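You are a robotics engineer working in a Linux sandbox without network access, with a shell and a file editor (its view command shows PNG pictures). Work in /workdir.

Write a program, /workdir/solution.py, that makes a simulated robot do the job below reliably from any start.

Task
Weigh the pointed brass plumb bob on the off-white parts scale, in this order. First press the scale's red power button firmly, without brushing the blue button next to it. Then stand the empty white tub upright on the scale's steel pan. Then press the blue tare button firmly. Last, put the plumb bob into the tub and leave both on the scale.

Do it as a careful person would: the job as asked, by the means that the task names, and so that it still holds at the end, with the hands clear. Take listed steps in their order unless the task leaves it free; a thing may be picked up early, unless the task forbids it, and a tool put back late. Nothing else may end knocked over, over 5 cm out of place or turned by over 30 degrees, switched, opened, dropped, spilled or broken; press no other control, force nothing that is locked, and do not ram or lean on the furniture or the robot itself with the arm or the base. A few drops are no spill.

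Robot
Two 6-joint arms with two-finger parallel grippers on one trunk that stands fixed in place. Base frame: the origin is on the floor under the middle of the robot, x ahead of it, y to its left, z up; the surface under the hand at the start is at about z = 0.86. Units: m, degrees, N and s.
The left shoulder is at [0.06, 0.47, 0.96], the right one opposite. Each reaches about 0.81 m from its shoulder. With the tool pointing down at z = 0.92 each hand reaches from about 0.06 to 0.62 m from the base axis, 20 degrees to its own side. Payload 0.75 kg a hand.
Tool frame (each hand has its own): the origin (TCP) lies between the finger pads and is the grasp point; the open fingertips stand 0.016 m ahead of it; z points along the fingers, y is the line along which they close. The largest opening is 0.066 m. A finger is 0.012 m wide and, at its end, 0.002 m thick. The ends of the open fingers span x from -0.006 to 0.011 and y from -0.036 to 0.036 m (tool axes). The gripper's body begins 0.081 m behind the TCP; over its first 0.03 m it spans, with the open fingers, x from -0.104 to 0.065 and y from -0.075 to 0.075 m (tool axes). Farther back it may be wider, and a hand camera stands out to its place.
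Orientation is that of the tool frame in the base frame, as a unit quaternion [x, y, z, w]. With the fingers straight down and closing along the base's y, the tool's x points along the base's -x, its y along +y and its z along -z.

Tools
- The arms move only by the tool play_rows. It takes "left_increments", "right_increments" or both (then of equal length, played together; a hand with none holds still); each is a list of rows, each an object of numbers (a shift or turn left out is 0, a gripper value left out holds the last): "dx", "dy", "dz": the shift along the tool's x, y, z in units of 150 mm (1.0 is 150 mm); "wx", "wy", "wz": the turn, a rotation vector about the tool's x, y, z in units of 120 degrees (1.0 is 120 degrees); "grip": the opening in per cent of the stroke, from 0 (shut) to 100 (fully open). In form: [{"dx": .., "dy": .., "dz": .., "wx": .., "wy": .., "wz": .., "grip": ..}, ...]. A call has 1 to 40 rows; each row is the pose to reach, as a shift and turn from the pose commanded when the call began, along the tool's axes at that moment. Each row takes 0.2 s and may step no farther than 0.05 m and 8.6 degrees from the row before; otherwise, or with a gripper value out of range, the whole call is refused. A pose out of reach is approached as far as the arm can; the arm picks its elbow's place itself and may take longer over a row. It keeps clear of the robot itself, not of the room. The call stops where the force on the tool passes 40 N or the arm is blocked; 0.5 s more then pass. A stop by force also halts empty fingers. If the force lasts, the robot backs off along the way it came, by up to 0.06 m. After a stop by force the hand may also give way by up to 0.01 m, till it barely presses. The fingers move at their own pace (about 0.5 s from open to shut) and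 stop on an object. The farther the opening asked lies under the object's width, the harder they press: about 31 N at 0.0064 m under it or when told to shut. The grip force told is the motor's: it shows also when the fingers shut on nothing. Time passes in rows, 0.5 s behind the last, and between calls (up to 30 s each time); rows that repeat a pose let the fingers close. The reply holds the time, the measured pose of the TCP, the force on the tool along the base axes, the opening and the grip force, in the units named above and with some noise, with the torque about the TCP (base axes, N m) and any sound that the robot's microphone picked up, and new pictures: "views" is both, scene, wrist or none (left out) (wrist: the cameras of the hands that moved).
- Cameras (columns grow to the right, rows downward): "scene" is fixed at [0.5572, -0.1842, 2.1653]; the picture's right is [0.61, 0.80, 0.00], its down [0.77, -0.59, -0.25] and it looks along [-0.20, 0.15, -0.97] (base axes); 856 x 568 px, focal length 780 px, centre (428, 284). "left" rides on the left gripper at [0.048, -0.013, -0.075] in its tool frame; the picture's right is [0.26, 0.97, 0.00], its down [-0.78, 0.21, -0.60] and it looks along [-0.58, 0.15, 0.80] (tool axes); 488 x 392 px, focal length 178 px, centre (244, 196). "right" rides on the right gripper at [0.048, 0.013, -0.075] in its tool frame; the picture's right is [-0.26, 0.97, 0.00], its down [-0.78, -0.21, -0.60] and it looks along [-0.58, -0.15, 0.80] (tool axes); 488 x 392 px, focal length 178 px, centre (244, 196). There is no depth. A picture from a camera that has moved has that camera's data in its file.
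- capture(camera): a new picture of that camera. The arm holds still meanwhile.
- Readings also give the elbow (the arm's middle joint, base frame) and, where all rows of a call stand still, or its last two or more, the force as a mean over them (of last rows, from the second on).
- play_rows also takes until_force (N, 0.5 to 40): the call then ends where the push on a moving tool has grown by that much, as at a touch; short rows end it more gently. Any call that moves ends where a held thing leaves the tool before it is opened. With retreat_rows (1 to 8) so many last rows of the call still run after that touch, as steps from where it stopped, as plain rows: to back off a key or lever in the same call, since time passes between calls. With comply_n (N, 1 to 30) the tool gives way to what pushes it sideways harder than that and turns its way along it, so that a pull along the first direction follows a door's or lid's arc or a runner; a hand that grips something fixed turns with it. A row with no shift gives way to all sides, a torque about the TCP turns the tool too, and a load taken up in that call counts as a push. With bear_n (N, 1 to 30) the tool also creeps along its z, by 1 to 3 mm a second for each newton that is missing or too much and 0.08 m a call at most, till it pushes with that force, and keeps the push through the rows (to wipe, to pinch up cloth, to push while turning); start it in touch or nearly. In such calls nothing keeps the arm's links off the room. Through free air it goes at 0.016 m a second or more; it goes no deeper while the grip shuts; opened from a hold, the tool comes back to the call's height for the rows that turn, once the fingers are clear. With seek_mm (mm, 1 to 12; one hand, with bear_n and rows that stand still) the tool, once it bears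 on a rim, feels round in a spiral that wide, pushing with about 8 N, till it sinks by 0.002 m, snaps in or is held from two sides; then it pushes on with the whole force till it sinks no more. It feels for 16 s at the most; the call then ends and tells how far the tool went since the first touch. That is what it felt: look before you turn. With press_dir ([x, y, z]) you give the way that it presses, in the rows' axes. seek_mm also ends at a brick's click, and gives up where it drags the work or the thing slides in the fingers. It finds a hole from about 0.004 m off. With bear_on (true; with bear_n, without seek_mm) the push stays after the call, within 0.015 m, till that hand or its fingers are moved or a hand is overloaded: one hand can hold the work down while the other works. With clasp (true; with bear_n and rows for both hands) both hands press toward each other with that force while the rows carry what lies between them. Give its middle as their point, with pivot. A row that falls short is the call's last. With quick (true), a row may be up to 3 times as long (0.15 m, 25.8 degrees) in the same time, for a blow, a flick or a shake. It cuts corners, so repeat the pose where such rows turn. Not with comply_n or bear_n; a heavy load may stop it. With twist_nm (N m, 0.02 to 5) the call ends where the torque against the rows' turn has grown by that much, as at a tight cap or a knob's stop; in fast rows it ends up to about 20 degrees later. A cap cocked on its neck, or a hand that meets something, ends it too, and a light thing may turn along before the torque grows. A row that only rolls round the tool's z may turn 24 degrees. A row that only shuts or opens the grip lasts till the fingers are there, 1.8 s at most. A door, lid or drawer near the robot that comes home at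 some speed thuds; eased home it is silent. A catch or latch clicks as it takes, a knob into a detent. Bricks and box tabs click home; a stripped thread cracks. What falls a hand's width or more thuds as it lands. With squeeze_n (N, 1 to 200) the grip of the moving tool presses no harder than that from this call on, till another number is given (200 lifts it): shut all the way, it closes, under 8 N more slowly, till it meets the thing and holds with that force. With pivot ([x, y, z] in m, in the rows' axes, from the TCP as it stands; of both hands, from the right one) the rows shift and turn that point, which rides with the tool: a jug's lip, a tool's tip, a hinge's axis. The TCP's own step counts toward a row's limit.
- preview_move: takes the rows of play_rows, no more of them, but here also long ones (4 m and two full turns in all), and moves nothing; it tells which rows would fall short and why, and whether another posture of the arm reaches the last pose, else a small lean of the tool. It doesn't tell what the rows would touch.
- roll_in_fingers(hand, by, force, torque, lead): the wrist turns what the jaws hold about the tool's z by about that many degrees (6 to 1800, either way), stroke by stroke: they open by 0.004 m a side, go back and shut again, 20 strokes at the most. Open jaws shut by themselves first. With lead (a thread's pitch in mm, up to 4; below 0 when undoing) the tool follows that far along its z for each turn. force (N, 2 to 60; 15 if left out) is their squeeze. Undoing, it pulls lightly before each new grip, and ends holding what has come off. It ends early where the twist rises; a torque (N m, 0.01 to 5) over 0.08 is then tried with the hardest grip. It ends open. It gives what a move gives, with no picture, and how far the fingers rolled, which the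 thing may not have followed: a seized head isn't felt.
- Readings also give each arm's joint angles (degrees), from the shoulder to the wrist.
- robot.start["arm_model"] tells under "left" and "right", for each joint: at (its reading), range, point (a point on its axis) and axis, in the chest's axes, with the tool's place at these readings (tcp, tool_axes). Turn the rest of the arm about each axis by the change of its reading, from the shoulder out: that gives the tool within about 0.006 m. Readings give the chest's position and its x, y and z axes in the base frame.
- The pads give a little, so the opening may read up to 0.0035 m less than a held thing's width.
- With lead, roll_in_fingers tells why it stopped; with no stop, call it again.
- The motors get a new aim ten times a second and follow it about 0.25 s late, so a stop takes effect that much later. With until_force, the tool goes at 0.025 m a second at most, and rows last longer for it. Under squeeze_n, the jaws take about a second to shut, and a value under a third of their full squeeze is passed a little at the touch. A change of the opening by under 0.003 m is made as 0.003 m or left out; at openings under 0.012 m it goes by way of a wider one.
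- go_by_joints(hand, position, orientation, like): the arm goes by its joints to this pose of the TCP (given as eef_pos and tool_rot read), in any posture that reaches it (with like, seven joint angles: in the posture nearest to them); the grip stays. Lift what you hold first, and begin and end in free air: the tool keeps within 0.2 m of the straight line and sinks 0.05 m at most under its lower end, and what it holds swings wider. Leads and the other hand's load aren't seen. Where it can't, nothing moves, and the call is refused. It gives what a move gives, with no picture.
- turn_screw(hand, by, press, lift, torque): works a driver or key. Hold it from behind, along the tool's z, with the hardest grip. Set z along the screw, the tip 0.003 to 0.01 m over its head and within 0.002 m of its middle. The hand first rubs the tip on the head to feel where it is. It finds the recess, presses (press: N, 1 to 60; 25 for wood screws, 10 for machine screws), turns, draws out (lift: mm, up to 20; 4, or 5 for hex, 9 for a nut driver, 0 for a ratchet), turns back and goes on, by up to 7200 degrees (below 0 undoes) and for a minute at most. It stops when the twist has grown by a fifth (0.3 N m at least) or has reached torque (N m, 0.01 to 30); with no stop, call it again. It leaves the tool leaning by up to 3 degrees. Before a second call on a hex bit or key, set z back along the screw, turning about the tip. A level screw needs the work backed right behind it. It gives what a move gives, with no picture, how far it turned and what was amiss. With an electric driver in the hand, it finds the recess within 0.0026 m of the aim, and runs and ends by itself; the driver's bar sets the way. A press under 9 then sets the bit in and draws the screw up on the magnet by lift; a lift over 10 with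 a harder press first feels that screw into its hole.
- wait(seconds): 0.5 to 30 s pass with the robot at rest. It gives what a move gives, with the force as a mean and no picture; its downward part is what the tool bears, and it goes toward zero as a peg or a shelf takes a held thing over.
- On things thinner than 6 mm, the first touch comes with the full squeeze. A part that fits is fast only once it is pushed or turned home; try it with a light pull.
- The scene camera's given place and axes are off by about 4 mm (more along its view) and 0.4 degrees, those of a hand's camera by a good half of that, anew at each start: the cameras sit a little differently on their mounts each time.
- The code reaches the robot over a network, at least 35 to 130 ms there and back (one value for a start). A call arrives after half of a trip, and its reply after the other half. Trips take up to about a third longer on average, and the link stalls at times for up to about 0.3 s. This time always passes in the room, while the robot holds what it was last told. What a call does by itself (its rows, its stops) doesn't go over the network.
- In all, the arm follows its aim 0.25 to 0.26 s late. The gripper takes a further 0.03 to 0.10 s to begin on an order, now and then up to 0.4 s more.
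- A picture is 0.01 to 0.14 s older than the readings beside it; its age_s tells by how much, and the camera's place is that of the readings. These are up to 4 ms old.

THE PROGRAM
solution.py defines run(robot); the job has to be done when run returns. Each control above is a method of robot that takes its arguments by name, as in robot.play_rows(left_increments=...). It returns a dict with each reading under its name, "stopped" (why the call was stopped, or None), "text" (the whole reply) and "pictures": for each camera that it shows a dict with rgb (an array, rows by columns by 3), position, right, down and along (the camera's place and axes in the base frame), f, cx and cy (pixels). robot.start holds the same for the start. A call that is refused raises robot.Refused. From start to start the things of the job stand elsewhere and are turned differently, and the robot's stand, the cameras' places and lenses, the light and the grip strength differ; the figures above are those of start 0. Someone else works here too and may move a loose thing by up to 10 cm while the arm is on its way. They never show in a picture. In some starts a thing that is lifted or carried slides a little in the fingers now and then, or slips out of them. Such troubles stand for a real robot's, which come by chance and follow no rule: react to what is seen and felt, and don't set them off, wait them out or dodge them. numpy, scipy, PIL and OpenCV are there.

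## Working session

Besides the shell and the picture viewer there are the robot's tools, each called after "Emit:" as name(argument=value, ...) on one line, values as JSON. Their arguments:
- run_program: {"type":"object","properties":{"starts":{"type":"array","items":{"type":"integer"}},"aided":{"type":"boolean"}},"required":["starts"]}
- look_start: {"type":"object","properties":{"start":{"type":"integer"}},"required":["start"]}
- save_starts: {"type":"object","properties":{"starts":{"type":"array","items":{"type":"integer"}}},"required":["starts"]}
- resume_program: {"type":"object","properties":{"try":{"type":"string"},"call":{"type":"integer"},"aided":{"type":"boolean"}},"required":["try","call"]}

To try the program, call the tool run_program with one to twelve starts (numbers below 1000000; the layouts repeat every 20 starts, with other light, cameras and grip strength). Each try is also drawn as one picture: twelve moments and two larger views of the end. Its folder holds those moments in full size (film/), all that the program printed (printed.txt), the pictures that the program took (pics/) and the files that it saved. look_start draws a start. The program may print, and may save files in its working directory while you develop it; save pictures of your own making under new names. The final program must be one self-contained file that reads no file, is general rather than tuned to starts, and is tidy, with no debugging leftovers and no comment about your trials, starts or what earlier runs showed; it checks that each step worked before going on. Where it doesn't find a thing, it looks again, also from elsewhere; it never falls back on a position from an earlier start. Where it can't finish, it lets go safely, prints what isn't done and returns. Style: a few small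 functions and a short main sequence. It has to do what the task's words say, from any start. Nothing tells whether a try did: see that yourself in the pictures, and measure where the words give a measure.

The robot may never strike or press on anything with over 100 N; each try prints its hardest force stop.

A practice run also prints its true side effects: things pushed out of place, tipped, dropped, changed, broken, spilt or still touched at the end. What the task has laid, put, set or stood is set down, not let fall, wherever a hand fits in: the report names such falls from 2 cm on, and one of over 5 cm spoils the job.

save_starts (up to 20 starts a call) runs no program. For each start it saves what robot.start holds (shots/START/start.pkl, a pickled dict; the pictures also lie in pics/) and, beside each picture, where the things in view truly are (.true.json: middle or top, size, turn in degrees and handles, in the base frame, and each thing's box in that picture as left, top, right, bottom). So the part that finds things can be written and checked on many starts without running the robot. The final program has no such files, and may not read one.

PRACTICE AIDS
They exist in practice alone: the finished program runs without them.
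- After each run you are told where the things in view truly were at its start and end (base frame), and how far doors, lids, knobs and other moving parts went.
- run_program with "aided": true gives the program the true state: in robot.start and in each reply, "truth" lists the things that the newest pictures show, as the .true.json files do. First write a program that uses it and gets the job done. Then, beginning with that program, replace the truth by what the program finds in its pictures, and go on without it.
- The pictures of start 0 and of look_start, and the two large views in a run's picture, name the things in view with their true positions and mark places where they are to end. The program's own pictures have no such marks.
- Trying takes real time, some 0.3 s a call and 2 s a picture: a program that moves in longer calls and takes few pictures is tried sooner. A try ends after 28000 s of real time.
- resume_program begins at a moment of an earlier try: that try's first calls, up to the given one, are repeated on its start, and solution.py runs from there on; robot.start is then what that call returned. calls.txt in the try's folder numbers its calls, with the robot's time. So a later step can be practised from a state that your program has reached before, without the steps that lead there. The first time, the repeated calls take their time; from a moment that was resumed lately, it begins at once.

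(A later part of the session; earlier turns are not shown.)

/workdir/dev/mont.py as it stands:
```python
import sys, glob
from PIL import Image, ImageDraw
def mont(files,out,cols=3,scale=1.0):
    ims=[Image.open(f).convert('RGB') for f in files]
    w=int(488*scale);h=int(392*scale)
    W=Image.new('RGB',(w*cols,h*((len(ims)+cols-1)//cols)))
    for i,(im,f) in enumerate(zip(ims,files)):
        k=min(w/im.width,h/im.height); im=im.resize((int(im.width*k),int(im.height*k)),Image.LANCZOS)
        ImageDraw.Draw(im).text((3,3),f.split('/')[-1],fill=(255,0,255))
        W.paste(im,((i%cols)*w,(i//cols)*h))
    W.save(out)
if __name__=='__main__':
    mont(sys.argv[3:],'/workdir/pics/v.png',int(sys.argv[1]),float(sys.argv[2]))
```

Emit:
run_program(starts=[406,1075,1089,1007,1004,1034,1035,1002,1016,106,29,1013])

```text
start 406: the program ran to its end; ended at 152 s after 105 calls; force stops 0; side effects: none; picture: runs/032_start406/film.png
truly, at the start (base frame, m): scale power button middle [0.3, -0.035, 0.908], slid to -0.0 (shut 0.0, open 0.003); weighing tub middle [0.383, -0.301, 0.89], turned -169.0 degrees; scale top [0.435, 0.0, 0.924], turned -90.0 degrees; scale tare button middle [0.3, -0.078, 0.908], slid to -0.0 (shut 0.0, open 0.003); plumb bob middle [0.269, 0.267, 0.885], turned -136.0 degrees; scale pan middle [0.435, 0.0, 0.921], slid to -0.0 (shut -0.002, open 0.01); parts scale middle [0.4, 0.0, 0.882], turned -90.0 degrees; marked drawer front middle [0.6, 0.38, 0.869], turned -88.0 degrees; pine offcut middle [0.62, -0.22, 0.879], turned -88.0 degrees; hanging cleat middle [0.6, 0.76, 0.88], turned -90.0 degrees; subfloor sample middle [0.62, -0.33, 0.879], turned -90.0 degrees; scrap backer board middle [0.75, 0.47, 0.869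], turned -89.0 degrees; cordless drill bit middle [0.822, 0.52, 1.065], turned to 0.0 degrees (shut 0.0, open 360.0)
truly, at the end (base frame, m): scale power button middle [0.301, -0.032, 0.908], slid to -0.0 (shut 0.0, open 0.003); weighing tub middle [0.43, -0.005, 0.953], turned -168.0 degrees; scale top [0.437, 0.002, 0.924], turned -90.0 degrees; scale tare button middle [0.301, -0.075, 0.908], slid to -0.0 (shut 0.0, open 0.003); plumb bob middle [0.433, -0.006, 0.952], turned 146.0 degrees; tags bin middle [0.61, -0.68, 0.88], turned 0.0 degrees; index card middle [0.58, -0.85, 0.861], turned -90.0 degrees
truly, parts that move: scale power button slides from 0 (shut) to 3 (open) mm: -0 at the start, -0 to 3 on the way, -0 at the end; scale tare button slides from 0 (shut) to 3 (open) mm: -0 at the start, -0 to 3 on the way, -0 at the end; scale pan slides from -2 (shut) to 10 (open) mm: -0 at the start, -0 to 1.8 on the way, 0.4 at the end; cordless drill bit turns from 0 (shut) to 360 (open) degrees: 0 at the start, 0 to 0 on the way, 0 at the end
Looking again: the bob is not where it was seen
Done: the bob is in the tub on the tared scale.

start 1075: the program ran to its end; ended at 618 s after 418 calls; force stops 0; side effects: pull bin was pushed out of place; brass pull was pushed out of place; brass pull was pushed out of place; picture: runs/032_start1075/film.png
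truly, at the start (base frame, m): scale power button middle [0.3, -0.035, 0.908], slid to -0.0 (shut 0.0, open 0.003); weighing tub middle [0.353, -0.283, 0.89], turned -120.0 degrees; scale top [0.435, 0.0, 0.924], turned -90.0 degrees; scale tare button middle [0.3, -0.078, 0.908], slid to -0.0 (shut 0.0, open 0.003); plumb bob middle [0.442, 0.24, 0.885], turned 55.0 degrees; scale pan middle [0.435, 0.0, 0.921], slid to -0.0 (shut -0.002, open 0.01); parts scale middle [0.4, 0.0, 0.882], turned -90.0 degrees; subfloor sample middle [0.62, -0.33, 0.879], turned -90.0 degrees; pine offcut middle [0.62, -0.22, 0.879], turned -88.0 degrees; brass bar pull middle [0.63, -0.462, 0.869], turned 0.0 degrees; pulls bin middle [0.63, -0.51, 0.887], turned 0.0 degrees; brass bar pull middle [0.63, -0.508, 0.869], turned 0.0 degrees; filled panel middle [0.665, 0.01, 0.869], turned -90.0 degrees
truly, at the end (base frame, m): scale power button middle [0.3, -0.035, 0.908], slid to -0.0 (shut 0.0, open 0.003); weighing tub middle [0.436, 0.001, 0.954], turned -81.0 degrees; scale top [0.435, 0.0, 0.924], turned -90.0 degrees; scale tare button middle [0.3, -0.078, 0.908], slid to -0.0 (shut 0.0, open 0.003); plumb bob middle [0.442, 0.24, 0.885], turned 55.0 degrees; tags bin middle [0.61, -0.68, 0.88], turned 0.0 degrees; hanging cleat middle [0.6, 0.76, 0.88], turned -90.0 degrees; index card middle [0.58, -0.85, 0.861], turned -90.0 degrees
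truly, parts that move: scale power button slides from 0 (shut) to 3 (open) mm: -0 at the start, -0 to 3 on the way, -0 at the end; scale tare button slides from 0 (shut) to 3 (open) mm: -0 at the start, -0 to 3 on the way, -0 at the end; scale pan slides from -2 (shut) to 10 (open) mm: -0 at the start, -0 to 1.9 on the way, 0.4 at the end; green screw gun bit turns from 0 (shut) to 360 (open) degrees: 0 at the start, 0 to 0 on the way, 0 at the end; cordless drill bit turns from 0 (shut) to 360 (open) degrees: 0 at the start, 0 to 0 on the way, 0 at the end; right cleat screw slides from 0 (shut) to 20 (open) mm: 0 at the start, 0 to 0 on the way, 0 at the end; middle cleat screw slides from 0 (shut) to 20 (open) mm: 0 at the start, 0 to 0 on the way, 0 at the end; left cleat screw slides from 0 (shut) to 20 (open) mm: 0 at the start, 0 to 0 on the way, 0 at the end
Looking again: the tub is not where it was seen
Looking again: the bob is not where it was seen
Looking again: the bob is not where it was seen
Looking again: the bob is not where it was seen
Looking again: the bob is not where it was seen
Looking again: the bob is not where it was seen
Looking again: the bob is not where it was seen
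Looking again: the bob is not where it was seen
Looking again: the bob is not where it was seen
Looking again: the bob is not where it was seen
Looking again: the bob is not where it was seen
Not done: put the bob into the tub.

start 1089: the program ran to its end; ended at 196 s after 134 calls; force stops 0; side effects: none; picture: runs/032_start1089/film.png
truly, at the start (base frame, m): scale power button middle [0.4, -0.035, 0.908], slid to -0.0 (shut 0.0, open 0.003); weighing tub middle [0.414, -0.352, 0.89], turned -4.0 degrees; scale top [0.535, 0.0, 0.924], turned -90.0 degrees; scale tare button middle [0.4, -0.078, 0.908], slid to -0.0 (shut 0.0, open 0.003); plumb bob middle [0.556, 0.283, 0.885], turned -159.0 degrees; parts scale middle [0.5, 0.0, 0.882], turned -90.0 degrees; scale pan middle [0.535, 0.0, 0.921], slid to -0.0 (shut -0.002, open 0.01)
truly, at the end (base frame, m): scale power button middle [0.4, -0.035, 0.908], slid to -0.0 (shut 0.0, open 0.003); weighing tub middle [0.528, -0.004, 0.954], turned 27.0 degrees; scale top [0.535, 0.0, 0.924], turned -90.0 degrees; scale tare button middle [0.4, -0.078, 0.908], slid to -0.0 (shut 0.0, open 0.003); plumb bob middle [0.532, -0.017, 0.942], turned 27.0 degrees
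truly, parts that move: scale power button slides from 0 (shut) to 3 (open) mm: -0 at the start, -0 to 3 on the way, -0 at the end; scale tare button slides from 0 (shut) to 3 (open) mm: -0 at the start, -0 to 3 on the way, -0 at the end; scale pan slides from -2 (shut) to 10 (open) mm: -0 at the start, -0 to 1.4 on the way, 0.4 at the end; green screw gun bit turns from 0 (shut) to 360 (open) degrees: 0 at the start, 0 to 0 on the way, 0 at the end; cordless drill bit turns from 0 (shut) to 360 (open) degrees: 0 at the start, 0 to 0 on the way, 0 at the end; right cleat screw slides from 0 (shut) to 20 (open) mm: 0 at the start, 0 to 0 on the way, 0 at the end; pack d release button turns from 0 (shut) to 12 (open) degrees: -0 at the start, -0 to -0 on the way, -0 at the end; green screw gun trigger slides from 0 (shut) to 9 (open) mm: -0 at the start, -0 to -0 on the way, -0 at the end
Looking again: stopped in row 9 (left hand): the held thing left the tool; the commanded pose is now the measured one
Looking again: the bob is not where it was seen
Done: the bob is in the tub on the tared scale.

start 1007: the program ran to its end; ended at 145 s after 94 calls; force stops 0; side effects: none; picture: runs/032_start1007/film.png
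truly, at the start (base frame, m): scale power button middle [0.25, 0.015, 0.908], slid to -0.0 (shut 0.0, open 0.003); weighing tub middle [0.252, -0.262, 0.89], turned -1.0 degrees; scale top [0.385, 0.05, 0.924], turned -90.0 degrees; scale tare button middle [0.25, -0.028, 0.908], slid to -0.0 (shut 0.0, open 0.003); plumb bob middle [0.377, 0.268, 0.885], turned 43.0 degrees; scale pan middle [0.385, 0.05, 0.921], slid to -0.0 (shut -0.002, open 0.01); parts scale middle [0.35, 0.05, 0.882], turned -90.0 degrees; pine offcut middle [0.57, -0.17, 0.879], turned -88.0 degrees; subfloor sample middle [0.57, -0.28, 0.879], turned -90.0 degrees; filled panel middle [0.615, 0.06, 0.869], turned -90.0 degrees
truly, at the end (base frame, m): scale power button middle [0.25, 0.015, 0.908], slid to -0.0 (shut 0.0, open 0.003); weighing tub middle [0.381, 0.05, 0.953], turned 4.0 degrees; scale top [0.385, 0.05, 0.924], turned -90.0 degrees; scale tare button middle [0.25, -0.028, 0.908], slid to -0.0 (shut 0.0, open 0.003); plumb bob middle [0.386, 0.049, 0.952], turned -40.0 degrees; tags bin middle [0.56, -0.63, 0.88], turned 0.0 degrees; index card middle [0.53, -0.8, 0.861], turned -90.0 degrees; brass bar pull middle [0.58, -0.504, 0.869], turned -1.0 degrees; marked drawer front middle [0.55, 0.43, 0.869], turned -88.0 degrees; brass bar pull middle [0.58, -0.458, 0.869], turned 0.0 degrees; pulls bin middle [0.58, -0.46, 0.887], turned 0.0 degrees
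truly, parts that move: scale power button slides from 0 (shut) to 3 (open) mm: -0 at the start, -0 to 3 on the way, -0 at the end; scale tare button slides from 0 (shut) to 3 (open) mm: -0 at the start, -0 to 3 on the way, -0 at the end; scale pan slides from -2 (shut) to 10 (open) mm: -0 at the start, -0 to 1.6 on the way, 0.4 at the end
Done: the bob is in the tub on the tared scale.

start 1004: the program ran to its end; ended at 716 s after 462 calls; force stops 0; side effects: none; picture: runs/032_start1004/film.png
truly, at the start (base frame, m): scale power button middle [0.25, -0.035, 0.908], slid to -0.0 (shut 0.0, open 0.003); weighing tub middle [0.299, -0.187, 0.89], turned -179.0 degrees; scale top [0.385, 0.0, 0.924], turned -90.0 degrees; scale tare button middle [0.25, -0.078, 0.908], slid to -0.0 (shut 0.0, open 0.003); plumb bob middle [0.424, 0.324, 0.885], turned 180.0 degrees; scale pan middle [0.385, 0.0, 0.921], slid to -0.0 (shut -0.002, open 0.01); parts scale middle [0.35, 0.0, 0.882], turned -90.0 degrees; pine offcut middle [0.57, -0.22, 0.879], turned -88.0 degrees; subfloor sample middle [0.57, -0.33, 0.879], turned -90.0 degrees; filled panel middle [0.615, 0.01, 0.869], turned -90.0 degrees
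truly, at the end (base frame, m): scale power button middle [0.25, -0.034, 0.908], slid to -0.0 (shut 0.0, open 0.003); weighing tub middle [0.397, -0.004, 0.953], turned 175.0 degrees; scale top [0.386, 0.001, 0.924], turned -90.0 degrees; scale tare button middle [0.25, -0.077, 0.908], slid to -0.0 (shut 0.0, open 0.003); plumb bob middle [0.395, -0.009, 0.952], turned 100.0 degrees; tags bin middle [0.56, -0.68, 0.88], turned 0.0 degrees; brass bar pull middle [0.58, -0.554, 0.869], turned -1.0 degrees; pulls bin middle [0.58, -0.51, 0.887], turned 0.0 degrees; brass bar pull middle [0.58, -0.508, 0.869], turned 0.0 degrees
truly, parts that move: scale power button slides from 0 (shut) to 3 (open) mm: -0 at the start, -0 to 3 on the way, -0 at the end; scale tare button slides from 0 (shut) to 3 (open) mm: -0 at the start, -0 to 3 on the way, -0 at the end; scale pan slides from -2 (shut) to 10 (open) mm: -0 at the start, -0 to 2 on the way, 0.4 at the end; cordless drill bit turns from 0 (shut) to 360 (open) degrees: 0 at the start, 0 to 0 on the way, 0 at the end; green screw gun bit turns from 0 (shut) to 360 (open) degrees: -0 at the start, -0 to -0 on the way, -0 at the end; right cleat screw slides from 0 (shut) to 20 (open) mm: 0 at the start, 0 to 0 on the way, 0 at the end; pack d release button turns from 0 (shut) to 12 (open) degrees: -0 at the start, -0 to -0 on the way, -0 at the end
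Looking again: the tub is not where it was seen
Looking again: the tub is not where it was seen
Looking again: the tub is not where it was seen
Looking again: the tub is not where it was seen
Looking again: the looks at the tub do not agree
Looking again: the tub is not where it was seen
Looking again: the tub is not where it was seen
Looking again: the tub is not where it was seen
Looking again: the tub is not where it was seen
Looking again: the tub is not where it was seen
Done: the bob is in the tub on the tared scale.

start 1034: the program ran to its end; ended at 141 s after 90 calls; force stops 0; side effects: none; picture: runs/032_start1034/film.png
truly, at the start (base frame, m): scale power button middle [0.25, -0.035, 0.908], slid to -0.0 (shut 0.0, open 0.003); weighing tub middle [0.321, -0.352, 0.89], turned 98.0 degrees; scale top [0.385, 0.0, 0.924], turned -90.0 degrees; scale tare button middle [0.25, -0.078, 0.908], slid to -0.0 (shut 0.0, open 0.003); plumb bob middle [0.374, 0.197, 0.885], turned -94.0 degrees; marked drawer front middle [0.55, 0.38, 0.869], turned -88.0 degrees; scale pan middle [0.385, 0.0, 0.921], slid to -0.0 (shut -0.002, open 0.01); subfloor sample middle [0.57, -0.33, 0.879], turned -90.0 degrees; pine offcut middle [0.57, -0.22, 0.879], turned -88.0 degrees; parts scale middle [0.35, 0.0, 0.882], turned -90.0 degrees; cordless drill bit middle [0.772, 0.52, 1.065], turned to 0.0 degrees (shut 0.0, open 360.0); scrap backer board middle [0.7, 0.47, 0.869], turned -89.0 degrees; hanging cleat middle [0.55, 0.76, 0.88], turned -90.0 degrees; brass bar pull middle [0.58, -0.462, 0.869], turned 0.0 degrees; green screw gun bit middle [0.8, 0.37, 1.065], turned to -0.0 degrees (shut 0.0, open 360.0); pulls bin middle [0.58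, -0.51, 0.887], turned 0.0 degrees
truly, at the end (base frame, m): scale power button middle [0.25, -0.035, 0.908], slid to -0.0 (shut 0.0, open 0.003); weighing tub middle [0.388, 0.002, 0.953], turned 89.0 degrees; scale top [0.385, 0.0, 0.924], turned -90.0 degrees; scale tare button middle [0.25, -0.078, 0.908], slid to -0.0 (shut 0.0, open 0.003); plumb bob middle [0.386, -0.001, 0.952], turned -173.0 degrees; tags bin middle [0.56, -0.68, 0.88], turned 0.0 degrees; index card middle [0.53, -0.85, 0.861], turned -90.0 degrees; brass bar pull middle [0.58, -0.554, 0.869], turned -1.0 degrees; pulls bin middle [0.58, -0.51, 0.887], turned 0.0 degrees; brass bar pull middle [0.58, -0.508, 0.869], turned 0.0 degrees; brass bar pull middle [0.58, -0.462, 0.869], turned 0.0 degrees
truly, parts that move: scale power button slides from 0 (shut) to 3 (open) mm: -0 at the start, -0 to 3 on the way, -0 at the end; scale tare button slides from 0 (shut) to 3 (open) mm: -0 at the start, -0 to 3 on the way, -0 at the end; scale pan slides from -2 (shut) to 10 (open) mm: -0 at the start, -0 to 1.9 on the way, 0.4 at the end; cordless drill bit turns from 0 (shut) to 360 (open) degrees: 0 at the start, 0 to 0 on the way, 0 at the end; green screw gun bit turns from 0 (shut) to 360 (open) degrees: -0 at the start, -0 to -0 on the way, -0 at the end
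Done: the bob is in the tub on the tared scale.

start 1035: the program ran to its end; ended at 157 s after 108 calls; force stops 0; side effects: none; picture: runs/032_start1035/film.png
truly, at the start (base frame, m): scale power button middle [0.3, -0.035, 0.908], slid to -0.0 (shut 0.0, open 0.003); weighing tub middle [0.353, -0.283, 0.89], turned -120.0 degrees; scale top [0.435, 0.0, 0.924], turned -90.0 degrees; scale tare button middle [0.3, -0.078, 0.908], slid to -0.0 (shut 0.0, open 0.003); plumb bob middle [0.442, 0.24, 0.885], turned 55.0 degrees; scale pan middle [0.435, 0.0, 0.921], slid to -0.0 (shut -0.002, open 0.01); parts scale middle [0.4, 0.0, 0.882], turned -90.0 degrees; pine offcut middle [0.62, -0.22, 0.879], turned -88.0 degrees; filled panel middle [0.665, 0.01, 0.869], turned -90.0 degrees
truly, at the end (base frame, m): scale power button middle [0.3, -0.035, 0.908], slid to -0.0 (shut 0.0, open 0.003); weighing tub middle [0.439, 0.003, 0.953], turned -91.0 degrees; scale top [0.435, 0.0, 0.924], turned -90.0 degrees; scale tare button middle [0.3, -0.078, 0.908], slid to -0.0 (shut 0.0, open 0.003); plumb bob middle [0.442, 0.006, 0.952], turned -38.0 degrees; tags bin middle [0.61, -0.68, 0.88], turned 0.0 degrees; hanging cleat middle [0.6, 0.76, 0.88], turned -90.0 degrees; brass bar pull middle [0.63, -0.554, 0.869], turned -1.0 degrees
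truly, parts that move: scale power button slides from 0 (shut) to 3 (open) mm: -0 at the start, -0 to 3 on the way, -0 at the end; scale tare button slides from 0 (shut) to 3 (open) mm: -0 at the start, -0 to 3 on the way, -0 at the end; scale pan slides from -2 (shut) to 10 (open) mm: -0 at the start, -0 to 1.9 on the way, 0.4 at the end; green screw gun bit turns from 0 (shut) to 360 (open) degrees: -0 at the start, -0 to -0 on the way, -0 at the end; pack d release button turns from 0 (shut) to 12 (open) degrees: -0 at the start, -0 to -0 on the way, -0 at the end
Looking again: the tub is not where it was seen
Done: the bob is in the tub on the tared scale.

start 1002: the program ran to its end; ended at 159 s after 104 calls; force stops 0; side effects: none; picture: runs/032_start1002/film.png
truly, at the start (base frame, m): scale power button middle [0.25, 0.065, 0.908], slid to -0.0 (shut 0.0, open 0.003); weighing tub middle [0.347, -0.269, 0.89], turned -39.0 degrees; scale top [0.385, 0.1, 0.924], turned -90.0 degrees; scale tare button middle [0.25, 0.022, 0.908], slid to -0.0 (shut 0.0, open 0.003); plumb bob middle [0.331, 0.382, 0.885], turned 122.0 degrees; scale pan middle [0.385, 0.1, 0.921], slid to -0.0 (shut -0.002, open 0.01); parts scale middle [0.35, 0.1, 0.882], turned -90.0 degrees; pine offcut middle [0.57, -0.12, 0.879], turned -88.0 degrees; filled panel middle [0.615, 0.11, 0.869], turned -90.0 degrees; subfloor sample middle [0.57, -0.23, 0.879], turned -90.0 degrees
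truly, at the end (base frame, m): scale power button middle [0.25, 0.066, 0.908], slid to -0.0 (shut 0.0, open 0.003); weighing tub middle [0.395, 0.101, 0.953], turned -82.0 degrees; scale top [0.385, 0.101, 0.924], turned -90.0 degrees; scale tare button middle [0.25, 0.023, 0.908], slid to -0.0 (shut 0.0, open 0.003); plumb bob middle [0.393, 0.102, 0.952], turned 43.0 degrees; index card middle [0.53, -0.75, 0.861], turned -90.0 degrees; tags bin middle [0.56, -0.58, 0.88], turned 0.0 degrees; middle cleat screw middle [0.55, 0.86, 0.914], slid to 0.0 (shut 0.0, open 0.02); marked drawer front middle [0.55, 0.48, 0.869], turned -88.0 degrees; hanging cleat middle [0.55, 0.86, 0.88], turned -90.0 degrees
truly, parts that move: scale power button slides from 0 (shut) to 3 (open) mm: -0 at the start, -0 to 3 on the way, -0 at the end; scale tare button slides from 0 (shut) to 3 (open) mm: -0 at the start, -0 to 3 on the way, -0 at the end; scale pan slides from -2 (shut) to 10 (open) mm: -0 at the start, -0 to 1.5 on the way, 0.4 at the end; middle cleat screw slides from 0 (shut) to 20 (open) mm: 0 at the start, 0 to 0 on the way, 0 at the end; right cleat screw slides from 0 (shut) to 20 (open) mm: 0 at the start, 0 to 0 on the way, 0 at the end; cordless drill bit turns from 0 (shut) to 360 (open) degrees: 0 at the start, 0 to 0 on the way, 0 at the end; green screw gun bit turns from 0 (shut) to 360 (open) degrees: -0 at the start, -0 to -0 on the way, -0 at the end
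Looking again: the bob is not where it was seen
Done: the bob is in the tub on the tared scale.

start 1016: the program ran to its end; ended at 153 s after 93 calls; force stops 0; side effects: none; picture: runs/032_start1016/film.png
truly, at the start (base frame, m): scale power button middle [0.25, 0.115, 0.908], slid to -0.0 (shut 0.0, open 0.003); weighing tub middle [0.36, -0.143, 0.89], turned -16.0 degrees; scale top [0.385, 0.15, 0.924], turned -90.0 degrees; scale tare button middle [0.25, 0.072, 0.908], slid to -0.0 (shut 0.0, open 0.003); plumb bob middle [0.239, 0.314, 0.885], turned 93.0 degrees; scale pan middle [0.385, 0.15, 0.921], slid to -0.0 (shut -0.002, open 0.01); parts scale middle [0.35, 0.15, 0.882], turned -90.0 degrees; pine offcut middle [0.57, -0.07, 0.879], turned -88.0 degrees; subfloor sample middle [0.57, -0.18, 0.879], turned -90.0 degrees; filled panel middle [0.615, 0.16, 0.869], turned -90.0 degrees
truly, at the end (base frame, m): scale power button middle [0.25, 0.115, 0.908], slid to -0.0 (shut 0.0, open 0.003); weighing tub middle [0.381, 0.154, 0.953], turned -67.0 degrees; scale top [0.385, 0.15, 0.924], turned -90.0 degrees; scale tare button middle [0.25, 0.072, 0.908], slid to -0.0 (shut 0.0, open 0.003); plumb bob middle [0.384, 0.154, 0.952], turned 40.0 degrees; index card middle [0.53, -0.7, 0.861], turned -90.0 degrees; marked drawer front middle [0.55, 0.53, 0.869], turned -88.0 degrees; tags bin middle [0.56, -0.53, 0.88], turned 0.0 degrees
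truly, parts that move: scale power button slides from 0 (shut) to 3 (open) mm: -0 at the start, -0 to 3 on the way, -0 at the end; scale tare button slides from 0 (shut) to 3 (open) mm: -0 at the start, -0 to 3 on the way, -0 at the end; scale pan slides from -2 (shut) to 10 (open) mm: -0 at the start, -0 to 1.9 on the way, 0.4 at the end
Done: the bob is in the tub on the tared scale.

start 106: the program ran to its end; ended at 156 s after 105 calls; force stops 0; side effects: none; picture: runs/032_start106/film.png
truly, at the start (base frame, m): scale power button middle [0.3, -0.035, 0.908], slid to -0.0 (shut 0.0, open 0.003); weighing tub middle [0.383, -0.301, 0.89], turned -169.0 degrees; scale top [0.435, 0.0, 0.924], turned -90.0 degrees; scale tare button middle [0.3, -0.078, 0.908], slid to -0.0 (shut 0.0, open 0.003); plumb bob middle [0.269, 0.267, 0.885], turned -136.0 degrees; scale pan middle [0.435, 0.0, 0.921], slid to -0.0 (shut -0.002, open 0.01); parts scale middle [0.4, 0.0, 0.882], turned -90.0 degrees; marked drawer front middle [0.6, 0.38, 0.869], turned -88.0 degrees; pine offcut middle [0.62, -0.22, 0.879], turned -88.0 degrees; subfloor sample middle [0.62, -0.33, 0.879], turned -90.0 degrees
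truly, at the end (base frame, m): scale power button middle [0.301, -0.033, 0.908], slid to -0.0 (shut 0.0, open 0.003); weighing tub middle [0.428, -0.005, 0.953], turned -163.0 degrees; scale top [0.436, 0.002, 0.924], turned -90.0 degrees; scale tare button middle [0.301, -0.076, 0.908], slid to -0.0 (shut 0.0, open 0.003); plumb bob middle [0.427, -0.006, 0.952], turned 150.0 degrees; tags bin middle [0.61, -0.68, 0.88], turned 0.0 degrees
truly, parts that move: scale power button slides from 0 (shut) to 3 (open) mm: -0 at the start, -0 to 3 on the way, -0 at the end; scale tare button slides from 0 (shut) to 3 (open) mm: -0 at the start, -0 to 3 on the way, -0 at the end; scale pan slides from -2 (shut) to 10 (open) mm: -0 at the start, -0 to 2.1 on the way, 0.4 at the end
Looking again: the tub is not where it was seen
Done: the bob is in the tub on the tared scale.

start 29: the program ran to its end; ended at 140 s after 91 calls; force stops 0; side effects: none; picture: runs/032_start29/film.png
truly, at the start (base frame, m): scale power button middle [0.4, -0.035, 0.908], slid to -0.0 (shut 0.0, open 0.003); weighing tub middle [0.414, -0.352, 0.89], turned -4.0 degrees; scale top [0.535, 0.0, 0.924], turned -90.0 degrees; scale tare button middle [0.4, -0.078, 0.908], slid to -0.0 (shut 0.0, open 0.003); plumb bob middle [0.556, 0.283, 0.885], turned -159.0 degrees; parts scale middle [0.5, 0.0, 0.882], turned -90.0 degrees; scale pan middle [0.535, 0.0, 0.921], slid to -0.0 (shut -0.002, open 0.01)
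truly, at the end (base frame, m): scale power button middle [0.401, -0.034, 0.908], slid to -0.0 (shut 0.0, open 0.003); weighing tub middle [0.53, -0.005, 0.953], turned 27.0 degrees; scale top [0.536, 0.001, 0.924], turned -90.0 degrees; scale tare button middle [0.4, -0.077, 0.908], slid to -0.0 (shut 0.0, open 0.003); plumb bob middle [0.531, -0.005, 0.952], turned 145.0 degrees
truly, parts that move: scale power button slides from 0 (shut) to 3 (open) mm: -0 at the start, -0 to 3 on the way, -0 at the end; scale tare button slides from 0 (shut) to 3 (open) mm: -0 at the start, -0 to 3 on the way, -0 at the end; scale pan slides from -2 (shut) to 10 (open) mm: -0 at the start, -0 to 2 on the way, 0.4 at the end; green screw gun bit turns from 0 (shut) to 360 (open) degrees: -0 at the start, -0 to -0 on the way, -0 at the end; cordless drill bit turns from 0 (shut) to 360 (open) degrees: 0 at the start, 0 to 0 on the way, 0 at the end; right cleat screw slides from 0 (shut) to 20 (open) mm: 0 at the start, 0 to 0 on the way, 0 at the end; pack d release button turns from 0 (shut) to 12 (open) degrees: -0 at the start, -0 to -0 on the way, -0 at the end; green screw gun trigger slides from 0 (shut) to 9 (open) mm: -0 at the start, -0 to -0 on the way, -0 at the end
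Done: the bob is in the tub on the tared scale.

start 1013: the program ran to its end; ended at 144 s after 92 calls; force stops 0; side effects: none; picture: runs/032_start1013/film.png
truly, at the start (base frame, m): scale power button middle [0.25, 0.015, 0.908], slid to -0.0 (shut 0.0, open 0.003); weighing tub middle [0.384, -0.256, 0.89], turned 133.0 degrees; scale top [0.385, 0.05, 0.924], turned -90.0 degrees; scale tare button middle [0.25, -0.028, 0.908], slid to -0.0 (shut 0.0, open 0.003); plumb bob middle [0.313, 0.35, 0.885], turned 98.0 degrees; scale pan middle [0.385, 0.05, 0.921], slid to -0.0 (shut -0.002, open 0.01); parts scale middle [0.35, 0.05, 0.882], turned -90.0 degrees; pine offcut middle [0.57, -0.17, 0.879], turned -88.0 degrees; subfloor sample middle [0.57, -0.28, 0.879], turned -90.0 degrees; brass bar pull middle [0.58, -0.412, 0.869], turned 0.0 degrees; filled panel middle [0.615, 0.06, 0.869], turned -90.0 degrees
truly, at the end (base frame, m): scale power button middle [0.25, 0.016, 0.908], slid to -0.0 (shut 0.0, open 0.003); weighing tub middle [0.392, 0.05, 0.953], turned 85.0 degrees; scale top [0.385, 0.051, 0.924], turned -90.0 degrees; scale tare button middle [0.25, -0.027, 0.908], slid to -0.0 (shut 0.0, open 0.003); plumb bob middle [0.394, 0.045, 0.952], turned 5.0 degrees; tags bin middle [0.56, -0.63, 0.88], turned 0.0 degrees; hanging cleat middle [0.55, 0.81, 0.88], turned -90.0 degrees; brass bar pull middle [0.58, -0.504, 0.869], turned -1.0 degrees; brass bar pull middle [0.58, -0.458, 0.869], turned 0.0 degrees; pulls bin middle [0.58, -0.46, 0.887], turned 0.0 degrees; marked drawer front middle [0.55, 0.43, 0.869], turned -88.0 degrees
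truly, parts that move: scale power button slides from 0 (shut) to 3 (open) mm: -0 at the start, -0 to 3 on the way, -0 at the end; scale tare button slides from 0 (shut) to 3 (open) mm: -0 at the start, -0 to 3 on the way, -0 at the end; scale pan slides from -2 (shut) to 10 (open) mm: -0 at the start, -0 to 1.6 on the way, 0.4 at the end
Done: the bob is in the tub on the tared scale.
```

```bash
cd /workdir && grep -n "best_bob\|find_scale" runs/032_start1075/out.txt | cut -c1-150 | sed -n 1,24p; ls runs/032_start1075/pics | grep png | tr '\n' ' ' | cut -c1-900; echo; grep -n "fit_rim\|EXC\|release" runs/032_start1004/out.txt | cut -c1-110 | sed -n 1,44p;  ls runs/032_start1004/pics | grep png | tr '\n' ' ' | cut -c1-800
```

```text
7:  find_scale red [ 0.3002 -0.0427  0.909 ] pan [ 0.4352 -0.0075  0.924 ] yaw 0.1 digits None
23:  find_scale red [ 0.3002 -0.0426  0.909 ] pan [ 0.4351 -0.0073  0.924 ] yaw 0.1 digits 1
41:  find_scale red [ 0.3002 -0.0428  0.909 ] pan [ 0.4352 -0.0076  0.924 ] yaw 0.1 digits 1
68:  find_scale red [ 0.3002 -0.0426  0.909 ] pan [ 0.4351 -0.0073  0.924 ] yaw 0.1 digits None
96:  find_scale red [ 0.3002 -0.0426  0.909 ] pan [ 0.4351 -0.0073  0.924 ] yaw 0.1 digits 3
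114:  find_scale red [ 0.3002 -0.0427  0.909 ] pan [ 0.4351 -0.0073  0.924 ] yaw 0.2 digits 3
132:  find_scale red [ 0.3003 -0.0426  0.909 ] pan [ 0.4353 -0.0076  0.924 ] yaw 0.0 digits 1
135:  best_bob None
136:  best_bob None
139:  best_bob None
144:  best_bob None
146:  best_bob Bob(pose=array([ 0.4585,  0.2478,  0.8652, -5.2469, -2.0165, -2.1805]), lying=False)
151:  best_bob Bob(pose=array([ 0.4578,  0.2374,  0.8643, 14.8042, -4.3038, -0.5318]), lying=False)
154:  best_bob None
160:  find_scale red [ 0.3002 -0.0425  0.909 ] pan [ 0.4352 -0.0074  0.924 ] yaw 0.1 digits 1
163:  best_bob None
164:  best_bob None
167:  best_bob None
172:  best_bob Bob(pose=array([  0.4586,   0.2469,   0.8699, -16.2572,  -0.7132,   0.1723]), lying=False)
177:  best_bob Bob(pose=array([ 0.4605,  0.2358,  0.8518, 18.3324, -4.1829, -4.0104]), lying=False)
180:  best_bob None
186:  find_scale red [ 0.3003 -0.0426  0.909 ] pan [ 0.4353 -0.0076  0.924 ] yaw 0.0 digits 1
189:  best_bob None
190:  best_bob None
000_left.png 000_right.png 000_scene.png 006_scene.png 010_right.png 012_right.png 014_right.png 023_scene.png 024_scene.png 028_right.png 030_right.png 032_right.png 034_right.png 039_scene.png 040_scene.png 044_right.png 046_right.png 048_right.png 069_scene.png 070_scene.png 074_right.png 076_right.png 078_right.png 081_right.png 099_scene.png 100_scene.png 104_right.png 106_right.png 108_right.png 116_scene.png 117_scene.png 120_right.png 123_right.png 125_right.png 133_scene.png 134_scene.png 135_scene.png 136_scene.png 139_right.png 145_left.png 147_left.png 153_left.png 155_left.png 160_scene.png 161_scene.png 162_scene.png 163_scene.png 166_right.png 172_left.png 177_left.png 180_left.png 184_scene.png 185_scene.png 186_scene.png 187_scene.png 190_right.png 192_right.png 194_right.png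 196_right.png 202_left.png 207_left.png 211_left.png 215_scene.png 216_scene.png 217_scene.png 2

24:  fit_rim [ 0.3251  0.0453  0.9844 90.1715  1.1816 -0.1652] 0.38
25:  fit_rim [ 0.3001 -0.1892  0.919   1.1385  0.1436  0.2818] 0.85
29:  fit_rim [ 0.2814 -0.1933  0.9159  5.149  -1.2153  3.011 ] 0.80
31:  fit_rim [ 0.2873 -0.1949  0.9154  3.9013 -0.7976  2.4904] 0.75
33:  fit_rim [ 0.2903 -0.1955  0.9163  4.3321 -0.7541  3.1704] 0.64
42:56.1 r release<move_tub<stand_tub 1 [ 0.387  -0.0692  0.9534]  w 0.0259 0.1 F [3.8, 5.1, 6.4] 
49:  fit_rim [ 0.3929 -0.0056  0.9824 85.3891 -0.5696  0.3368] 0.85
50:  fit_rim [ 0.5281 -0.4869  0.9206  1.0795  0.9439 -0.5006] 0.50
67:  fit_rim [ 0.3929 -0.0048  0.9833 85.6156 -0.2765  0.3528] 0.85
68:  fit_rim [ 0.5273 -0.5082  0.9202 -0.621  -0.1183  1.3278] 0.53
88:  fit_rim [ 0.3978 -0.0344  0.979  85.6819 -3.6429  3.0929] 0.41
90:  fit_rim [ 0.3879 -0.0163  0.986  91.9508  0.5352 -1.1639] 0.51
98:132.8 l release<park<park 1 [0.426  0.3176 0.8633]  w 0.0392 0.1 F [-3.0, 2.9, 9.1] 
106:  fit_rim [ 0.393  -0.0047  0.9831 85.5839 -0.5647  0.4014] 0.85
107:  fit_rim [ 0.5286 -0.4884  0.9183  1.6438  0.3085 -0.8493] 0.50
128:  fit_rim [ 0.3958 -0.0194  0.9837 88.3427 -2.6399  4.024 ] 0.39
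130:  fit_rim [ 0.3947 -0.0334  0.9802 88.271  -0.5365  2.1256] 0.40
132:  fit_rim [ 0.389  -0.0086  0.9856 89.2538 -3.9995  0.5092] 0.45
140:192.9 l release<park<park 1 [0.4277 0.3155 0.8635]  w 0.0392 0.0 F [1.6, 0.8, 7.4] 
148:  fit_rim [ 0.3929 -0.0048  0.9832 85.5804 -0.2131  0.3135] 0.85
149:  fit_rim [ 0.5272 -0.508   0.9203 -0.4658 -0.0648  1.3056] 0.53
170:  fit_rim [ 0.3927 -0.0128  0.9869 90.068  -3.2453  2.5515] 0.45
172:  fit_rim [ 0.3979 -0.0326  0.9789 83.1836 -1.4196  3.1505] 0.35
180:250.4 l release<park<park 1 [0.4287 0.3153 0.8634]  w 0.0392 0.1 F [-2.2, 3.6, 6.2] 
187:  fit_rim [ 0.393  -0.0048  0.9832 85.6247 -0.4268  0.4444] 0.85
188:  fit_rim [ 0.5269 -0.5078  0.9203 -0.5939  0.199   1.9498] 0.53
208:  fit_rim [ 0.3973 -0.034   0.9789 85.9316 -3.5877  2.8747] 0.39
210:  fit_rim [ 0.3895 -0.0144  0.9864 91.1742 -0.125  -0.0798] 0.53
218:305.2 l release<park<park 1 [0.4289 0.3137 0.8636]  w 0.0392 0.0 F [-3.3, 3.9, 5.0] 
226:  fit_rim [ 0.3928 -0.0049  0.9834 85.429  -0.4108  0.2567] 0.85
227:  fit_rim [ 0.5269 -0.5077  0.9209 89.5376 -0.2139  1.3536] 0.53
248:  fit_rim [ 0.3957 -0.0327  0.9807 85.465  -4.588   1.9637] 0.37
250:  fit_rim [ 0.3887 -0.0173  0.9854 89.3901  0.8099 -0.1784] 0.55
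253:  fit_rim [ 0.3954 -0.0338  0.9812 87.5905 -1.8971  2.8001] 0.36
257:  fit_rim [ 0.3874 -0.0211  0.9846 90.6446  2.6959 -1.4314] 0.48
265:368.5 l release<park<park 1 [0.4285 0.3133 0.8636]  w 0.0388 0.2 F [-3.6, 4.5, 5.6] 
273:  fit_rim [ 0.3929 -0.0048  0.9831 85.5931 -0.4228  0.4352] 0.85
274:  fit_rim [ 0.5272 -0.5081  0.9205 -0.5253 -0.2092  1.1696] 0.53
295:  fit_rim [ 0.3969 -0.0349  0.9792 84.8648 -4.4659  2.8209] 0.43
297:  fit_rim [ 0.3877 -0.019   0.985  89.4825  1.3136 -0.8169] 0.55
305:426.2 l release<park<park 1 [0.4299 0.3116 0.8633]  w 0.0388 0.2 F [2.0, 1.3, 8.0] 
313:  fit_rim [ 0.393  -0.0048  0.9829 85.5881 -0.5853  0.4553] 0.86
314:  fit_rim [ 0.5279 -0.4865  0.9213  0.9716  1.0554 -0.852 ] 0.51
335:  fit_rim [ 0.394  -0.0133  0.987  89.286  -3.5616  3.8688] 0.41
000_left.png 000_right.png 000_scene.png 006_scene.png 010_right.png 012_right.png 014_right.png 023_scene.png 024_scene.png 028_right.png 030_right.png 032_right.png 049_scene.png 050_scene.png 054_right.png 056_right.png 058_right.png 067_scene.png 068_scene.png 069_scene.png 072_left.png 075_left.png 077_left.png 079_left.png 090_left.png 093_left.png 109_scene.png 110_scene.png 111_scene.png 114_left.png 116_left.png 119_left.png 121_left.png 133_left.png 135_left.png 137_left.png 153_scene.png 154_scene.png 155_scene.png 158_left.png 160_left.png 162_left.png 164_left.png 176_left.png 178_left.png 192_scene.png 193_scene.png 194_scene.png 197_left.png 199_left.png 201_left.png 203_left.png 213_left.png 215_left.png 230_scene.png 231_scene.png 232_scene.png 235_left.png 237_left.png 23
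```

View /workdir/runs/032_start1075/film.png

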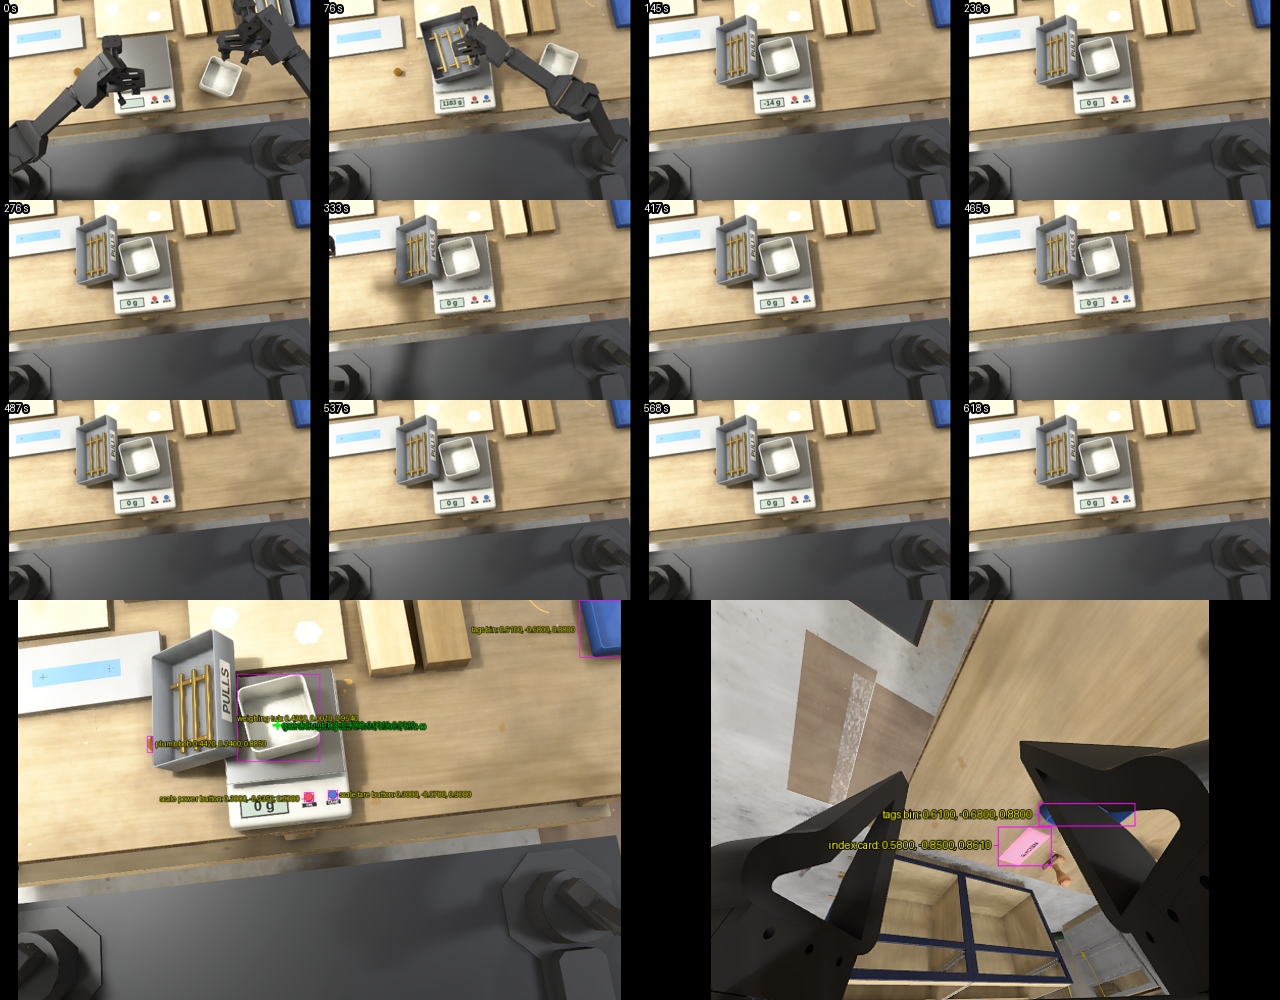

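```bash
cd /workdir && sed -n 23,66p runs/032_start1075/out.txt | cut -c1-130; P=runs/032_start1075/pics; python3 dev/mont.py 3 0.9 $P/040_scene.png $P/034_right.png $P/048_right.png runs/032_start1004/pics/090_left.png runs/032_start1004/pics/093_left.png runs/032_start1004/pics/137_left.png
```

```text
  find_scale red [ 0.3002 -0.0426  0.909 ] pan [ 0.4351 -0.0073  0.924 ] yaw 0.1 digits 1
  fit_rim [ 0.3684 -0.05    0.9834  0.3728 -0.0632  1.9754] 0.40
  fit_rim [ 0.3526 -0.2899  0.9225 60.2056 -1.7185 -0.8334] 0.70
  tub_goal Grasp(point=array([ 0.4484, -0.0511,  0.9602]), heading=np.float64(10.142784239745396), lean=10)
32.5 r go<ready<move_tub 7 [ 0.317  -0.4753  1.0763] err [-3.  -5.2 -3.7] w 0.0418 0.0 F [-10.1, -1.0, -7.6] 
35.1 r go<close_in<move_tub 9 [ 0.3929 -0.3398  1.0346] err [ 0.  -1.   0.6] w 0.0418 0.0 F [-9.8, -4.8, -4.7] 
  fit_rim [ 0.3571 -0.2948  0.9132 61.641  -4.2372 -2.2038] 0.84
37.0 r go<close_in<move_tub 3 [ 0.4063 -0.3317  0.9786] err [3.2 1.9 6.4] w 0.0418 0.0 F [2.9, 1.4, 6.5] 
  fit_rim [ 0.3543 -0.2909  0.9115 62.0185 -4.5255 -2.1011] 0.67
38.6 r go<close_in<move_tub 2 [ 0.4047 -0.3237  0.9358] err [ 1.3  0.4 -0.2] w 0.0418 0.0 F [2.7, 0.2, 6.6] 
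  fit_rim [ 0.3587 -0.2991  0.9131 62.7017 -4.0105 -2.4368] 0.65
40.0 r go<close_in<move_tub 1 [ 0.4061 -0.33    0.9347] err [-2.1  1.6 -3. ] w 0.0418 0.0 F [-5.2, -1.1, 0.5] 
  fit_rim [ 0.3249 -0.2829  0.9198 55.7505  1.319   0.2763] 0.28
42.4 r go<rise<park 6 [ 0.4059 -0.3302  1.0356] err [ -0.2  -0.1 -14.4] w 0.0418 0.1 F [0.3, 0.0, -8.8] 
45.0 r go<ready<park 10 [ 0.3247 -0.4699  1.0865] err [4.7 0.2 6.5] w 0.0418 0.0 F [11.8, 0.3, 6.7] 
47.0 r go<park<park 7 [ 0.242  -0.6559  1.0814] err [-8.   4.2  1.4] w 0.0418 0.0 F [-6.3, 7.7, -9.1] 
  button_places red [array([ 0.3002, -0.0428,  0.909 ]), array([ 0.3002, -0.0426,  0.909 ])]
  button_places blue [array([ 0.3003, -0.0859,  0.909 ]), array([ 0.3003, -0.0856,  0.909 ])]
  find_scale red [ 0.3002 -0.0428  0.909 ] pan [ 0.4352 -0.0076  0.924 ] yaw 0.1 digits 1
  fit_rim [ 0.369  -0.0502  0.9833  0.4429  0.2207 -0.5684] 0.40
  fit_rim [ 0.5737 -0.4934  0.9206 85.5977  1.5653  2.1525] 0.60
  tub_goal Grasp(point=array([ 0.4484, -0.0512,  0.9602]), heading=np.float64(10.08586830092824), lean=10)
51.3 r go<ready<move_tub 7 [ 0.3209 -0.4763  1.0778] err [ 0.9 -6.2 -2.2] w 0.0418 0.0 F [-10.2, -1.4, -8.3] 
53.5 r go<close_in<move_tub 8 [ 0.5501 -0.5465  1.0354] err [2.6 3.6 1.4] w 0.0418 0.0 F [-19.7, 3.6, -10.6] 
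  fit_rim [ 0.5769 -0.5323  0.9263 91.5687 -1.1556 -1.333 ] 0.53
55.2 r go<close_in<move_tub 3 [ 0.5678 -0.5907  0.9866] err [0.8 0.4 4.1] w 0.0418 0.1 F [-3.5, 2.2, 2.3] 
  fit_rim [ 0.5774 -0.5349  0.9162 87.3448 -3.085  -4.2872] 0.48
56.9 r go<close_in<move_tub 2 [ 0.5714 -0.5962  0.9407] err [ 1.6 -2.9  1. ] w 0.0418 0.1 F [2.4, -2.0, 6.9] 
  fit_rim [ 0.5762 -0.5319  0.9178 90.0649 -0.4625 -1.7894] 0.47
58.8 r go<settle<move_tub 4 [ 0.579  -0.5901  0.8937] err [ 0.3  0.1 -0.8] w 0.0418 0.0 F [4.9, -2.5, 5.5] 
61.5 r take<move_tub<stand_tub 1 [ 0.5791 -0.5884  0.8925]  w 0.0032 20.2 F [1.9, -0.9, 6.7] 
63.3 r go<rise<move_tub 6 [ 0.5779 -0.5885  0.9733] err [ -1.2  -0.  -23.2] w 0.0038 22.5 F [-11.9, 3.2, -12.6] 
64.2 r go<rise<move_tub 2 [ 0.5786 -0.5903  0.9853] err [ -0.5  -1.9 -11.2] w 0.0038 22.6 F [-0.4, 0.7, -11.5] 
70.4 r go<lower<move_tub 28 [ 0.4487 -0.0533  1.0028] err [ 0.4 -2.1 11.2] w 0.0034 18.7 F [-17.1, -24.1, -14.3] 
71.7 r go<lower<move_tub 1 [ 0.4482 -0.0493  0.9931] err [-0.2  1.9  1.6] w 0.0029 19.0 F [-9.2, -9.0, -5.7] 
72.7 r go<lower<move_tub 2 [ 0.4487 -0.0499  0.9766] err [0.3 1.3 3.1] w 0.0029 19.1 F [-17.6, -21.6, -9.3] 
75.7 r bear<touch_down<lower 12 [ 0.449  -0.0481  0.958 ]  w 0.0029 18.9 F [10.3, 13.9, 8.4] 
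78.6 r bear<touch_down<lower 12 [ 0.449  -0.0482  0.9584]  w 0.0029 19.1 F [0.5, 1.0, 1.7] 
79.6 r release<move_tub<stand_tub 1 [ 0.4481 -0.0492  0.9584]  w 0.0258 0.0 F [-10.6, -13.0, -5.4] 
81.2 r go<rise<park 5 [ 0.4502 -0.0497  1.0302] err [  2.2  -0.5 -19.8] w 0.0258 0.0 F [-0.6, -2.2, -8.4] 
82.0 r go<rise<park 1 [ 0.4484 -0.049   1.0522] err [0.3 0.2 2.2] w 0.0258 0.2 F [6.8, 7.4, -2.1] 
84.8 r go<ready<park 11 [ 0.3218 -0.4718  1.0784] err [ 1.8 -1.7 -1.6] w 0.0258 0.0 F [11.2, -0.4, 6.1] 
86.8 r go<park<park 7 [ 0.2446 -0.6574  1.0806] err [-5.4  2.7  0.6] w 0.0258 0.0 F [-6.8, 8.3, -9.3] 
  button_places red [array([ 0.3002, -0.0426,  0.909 ]), array([ 0.3002, -0.0426,  0.909 ])]
```

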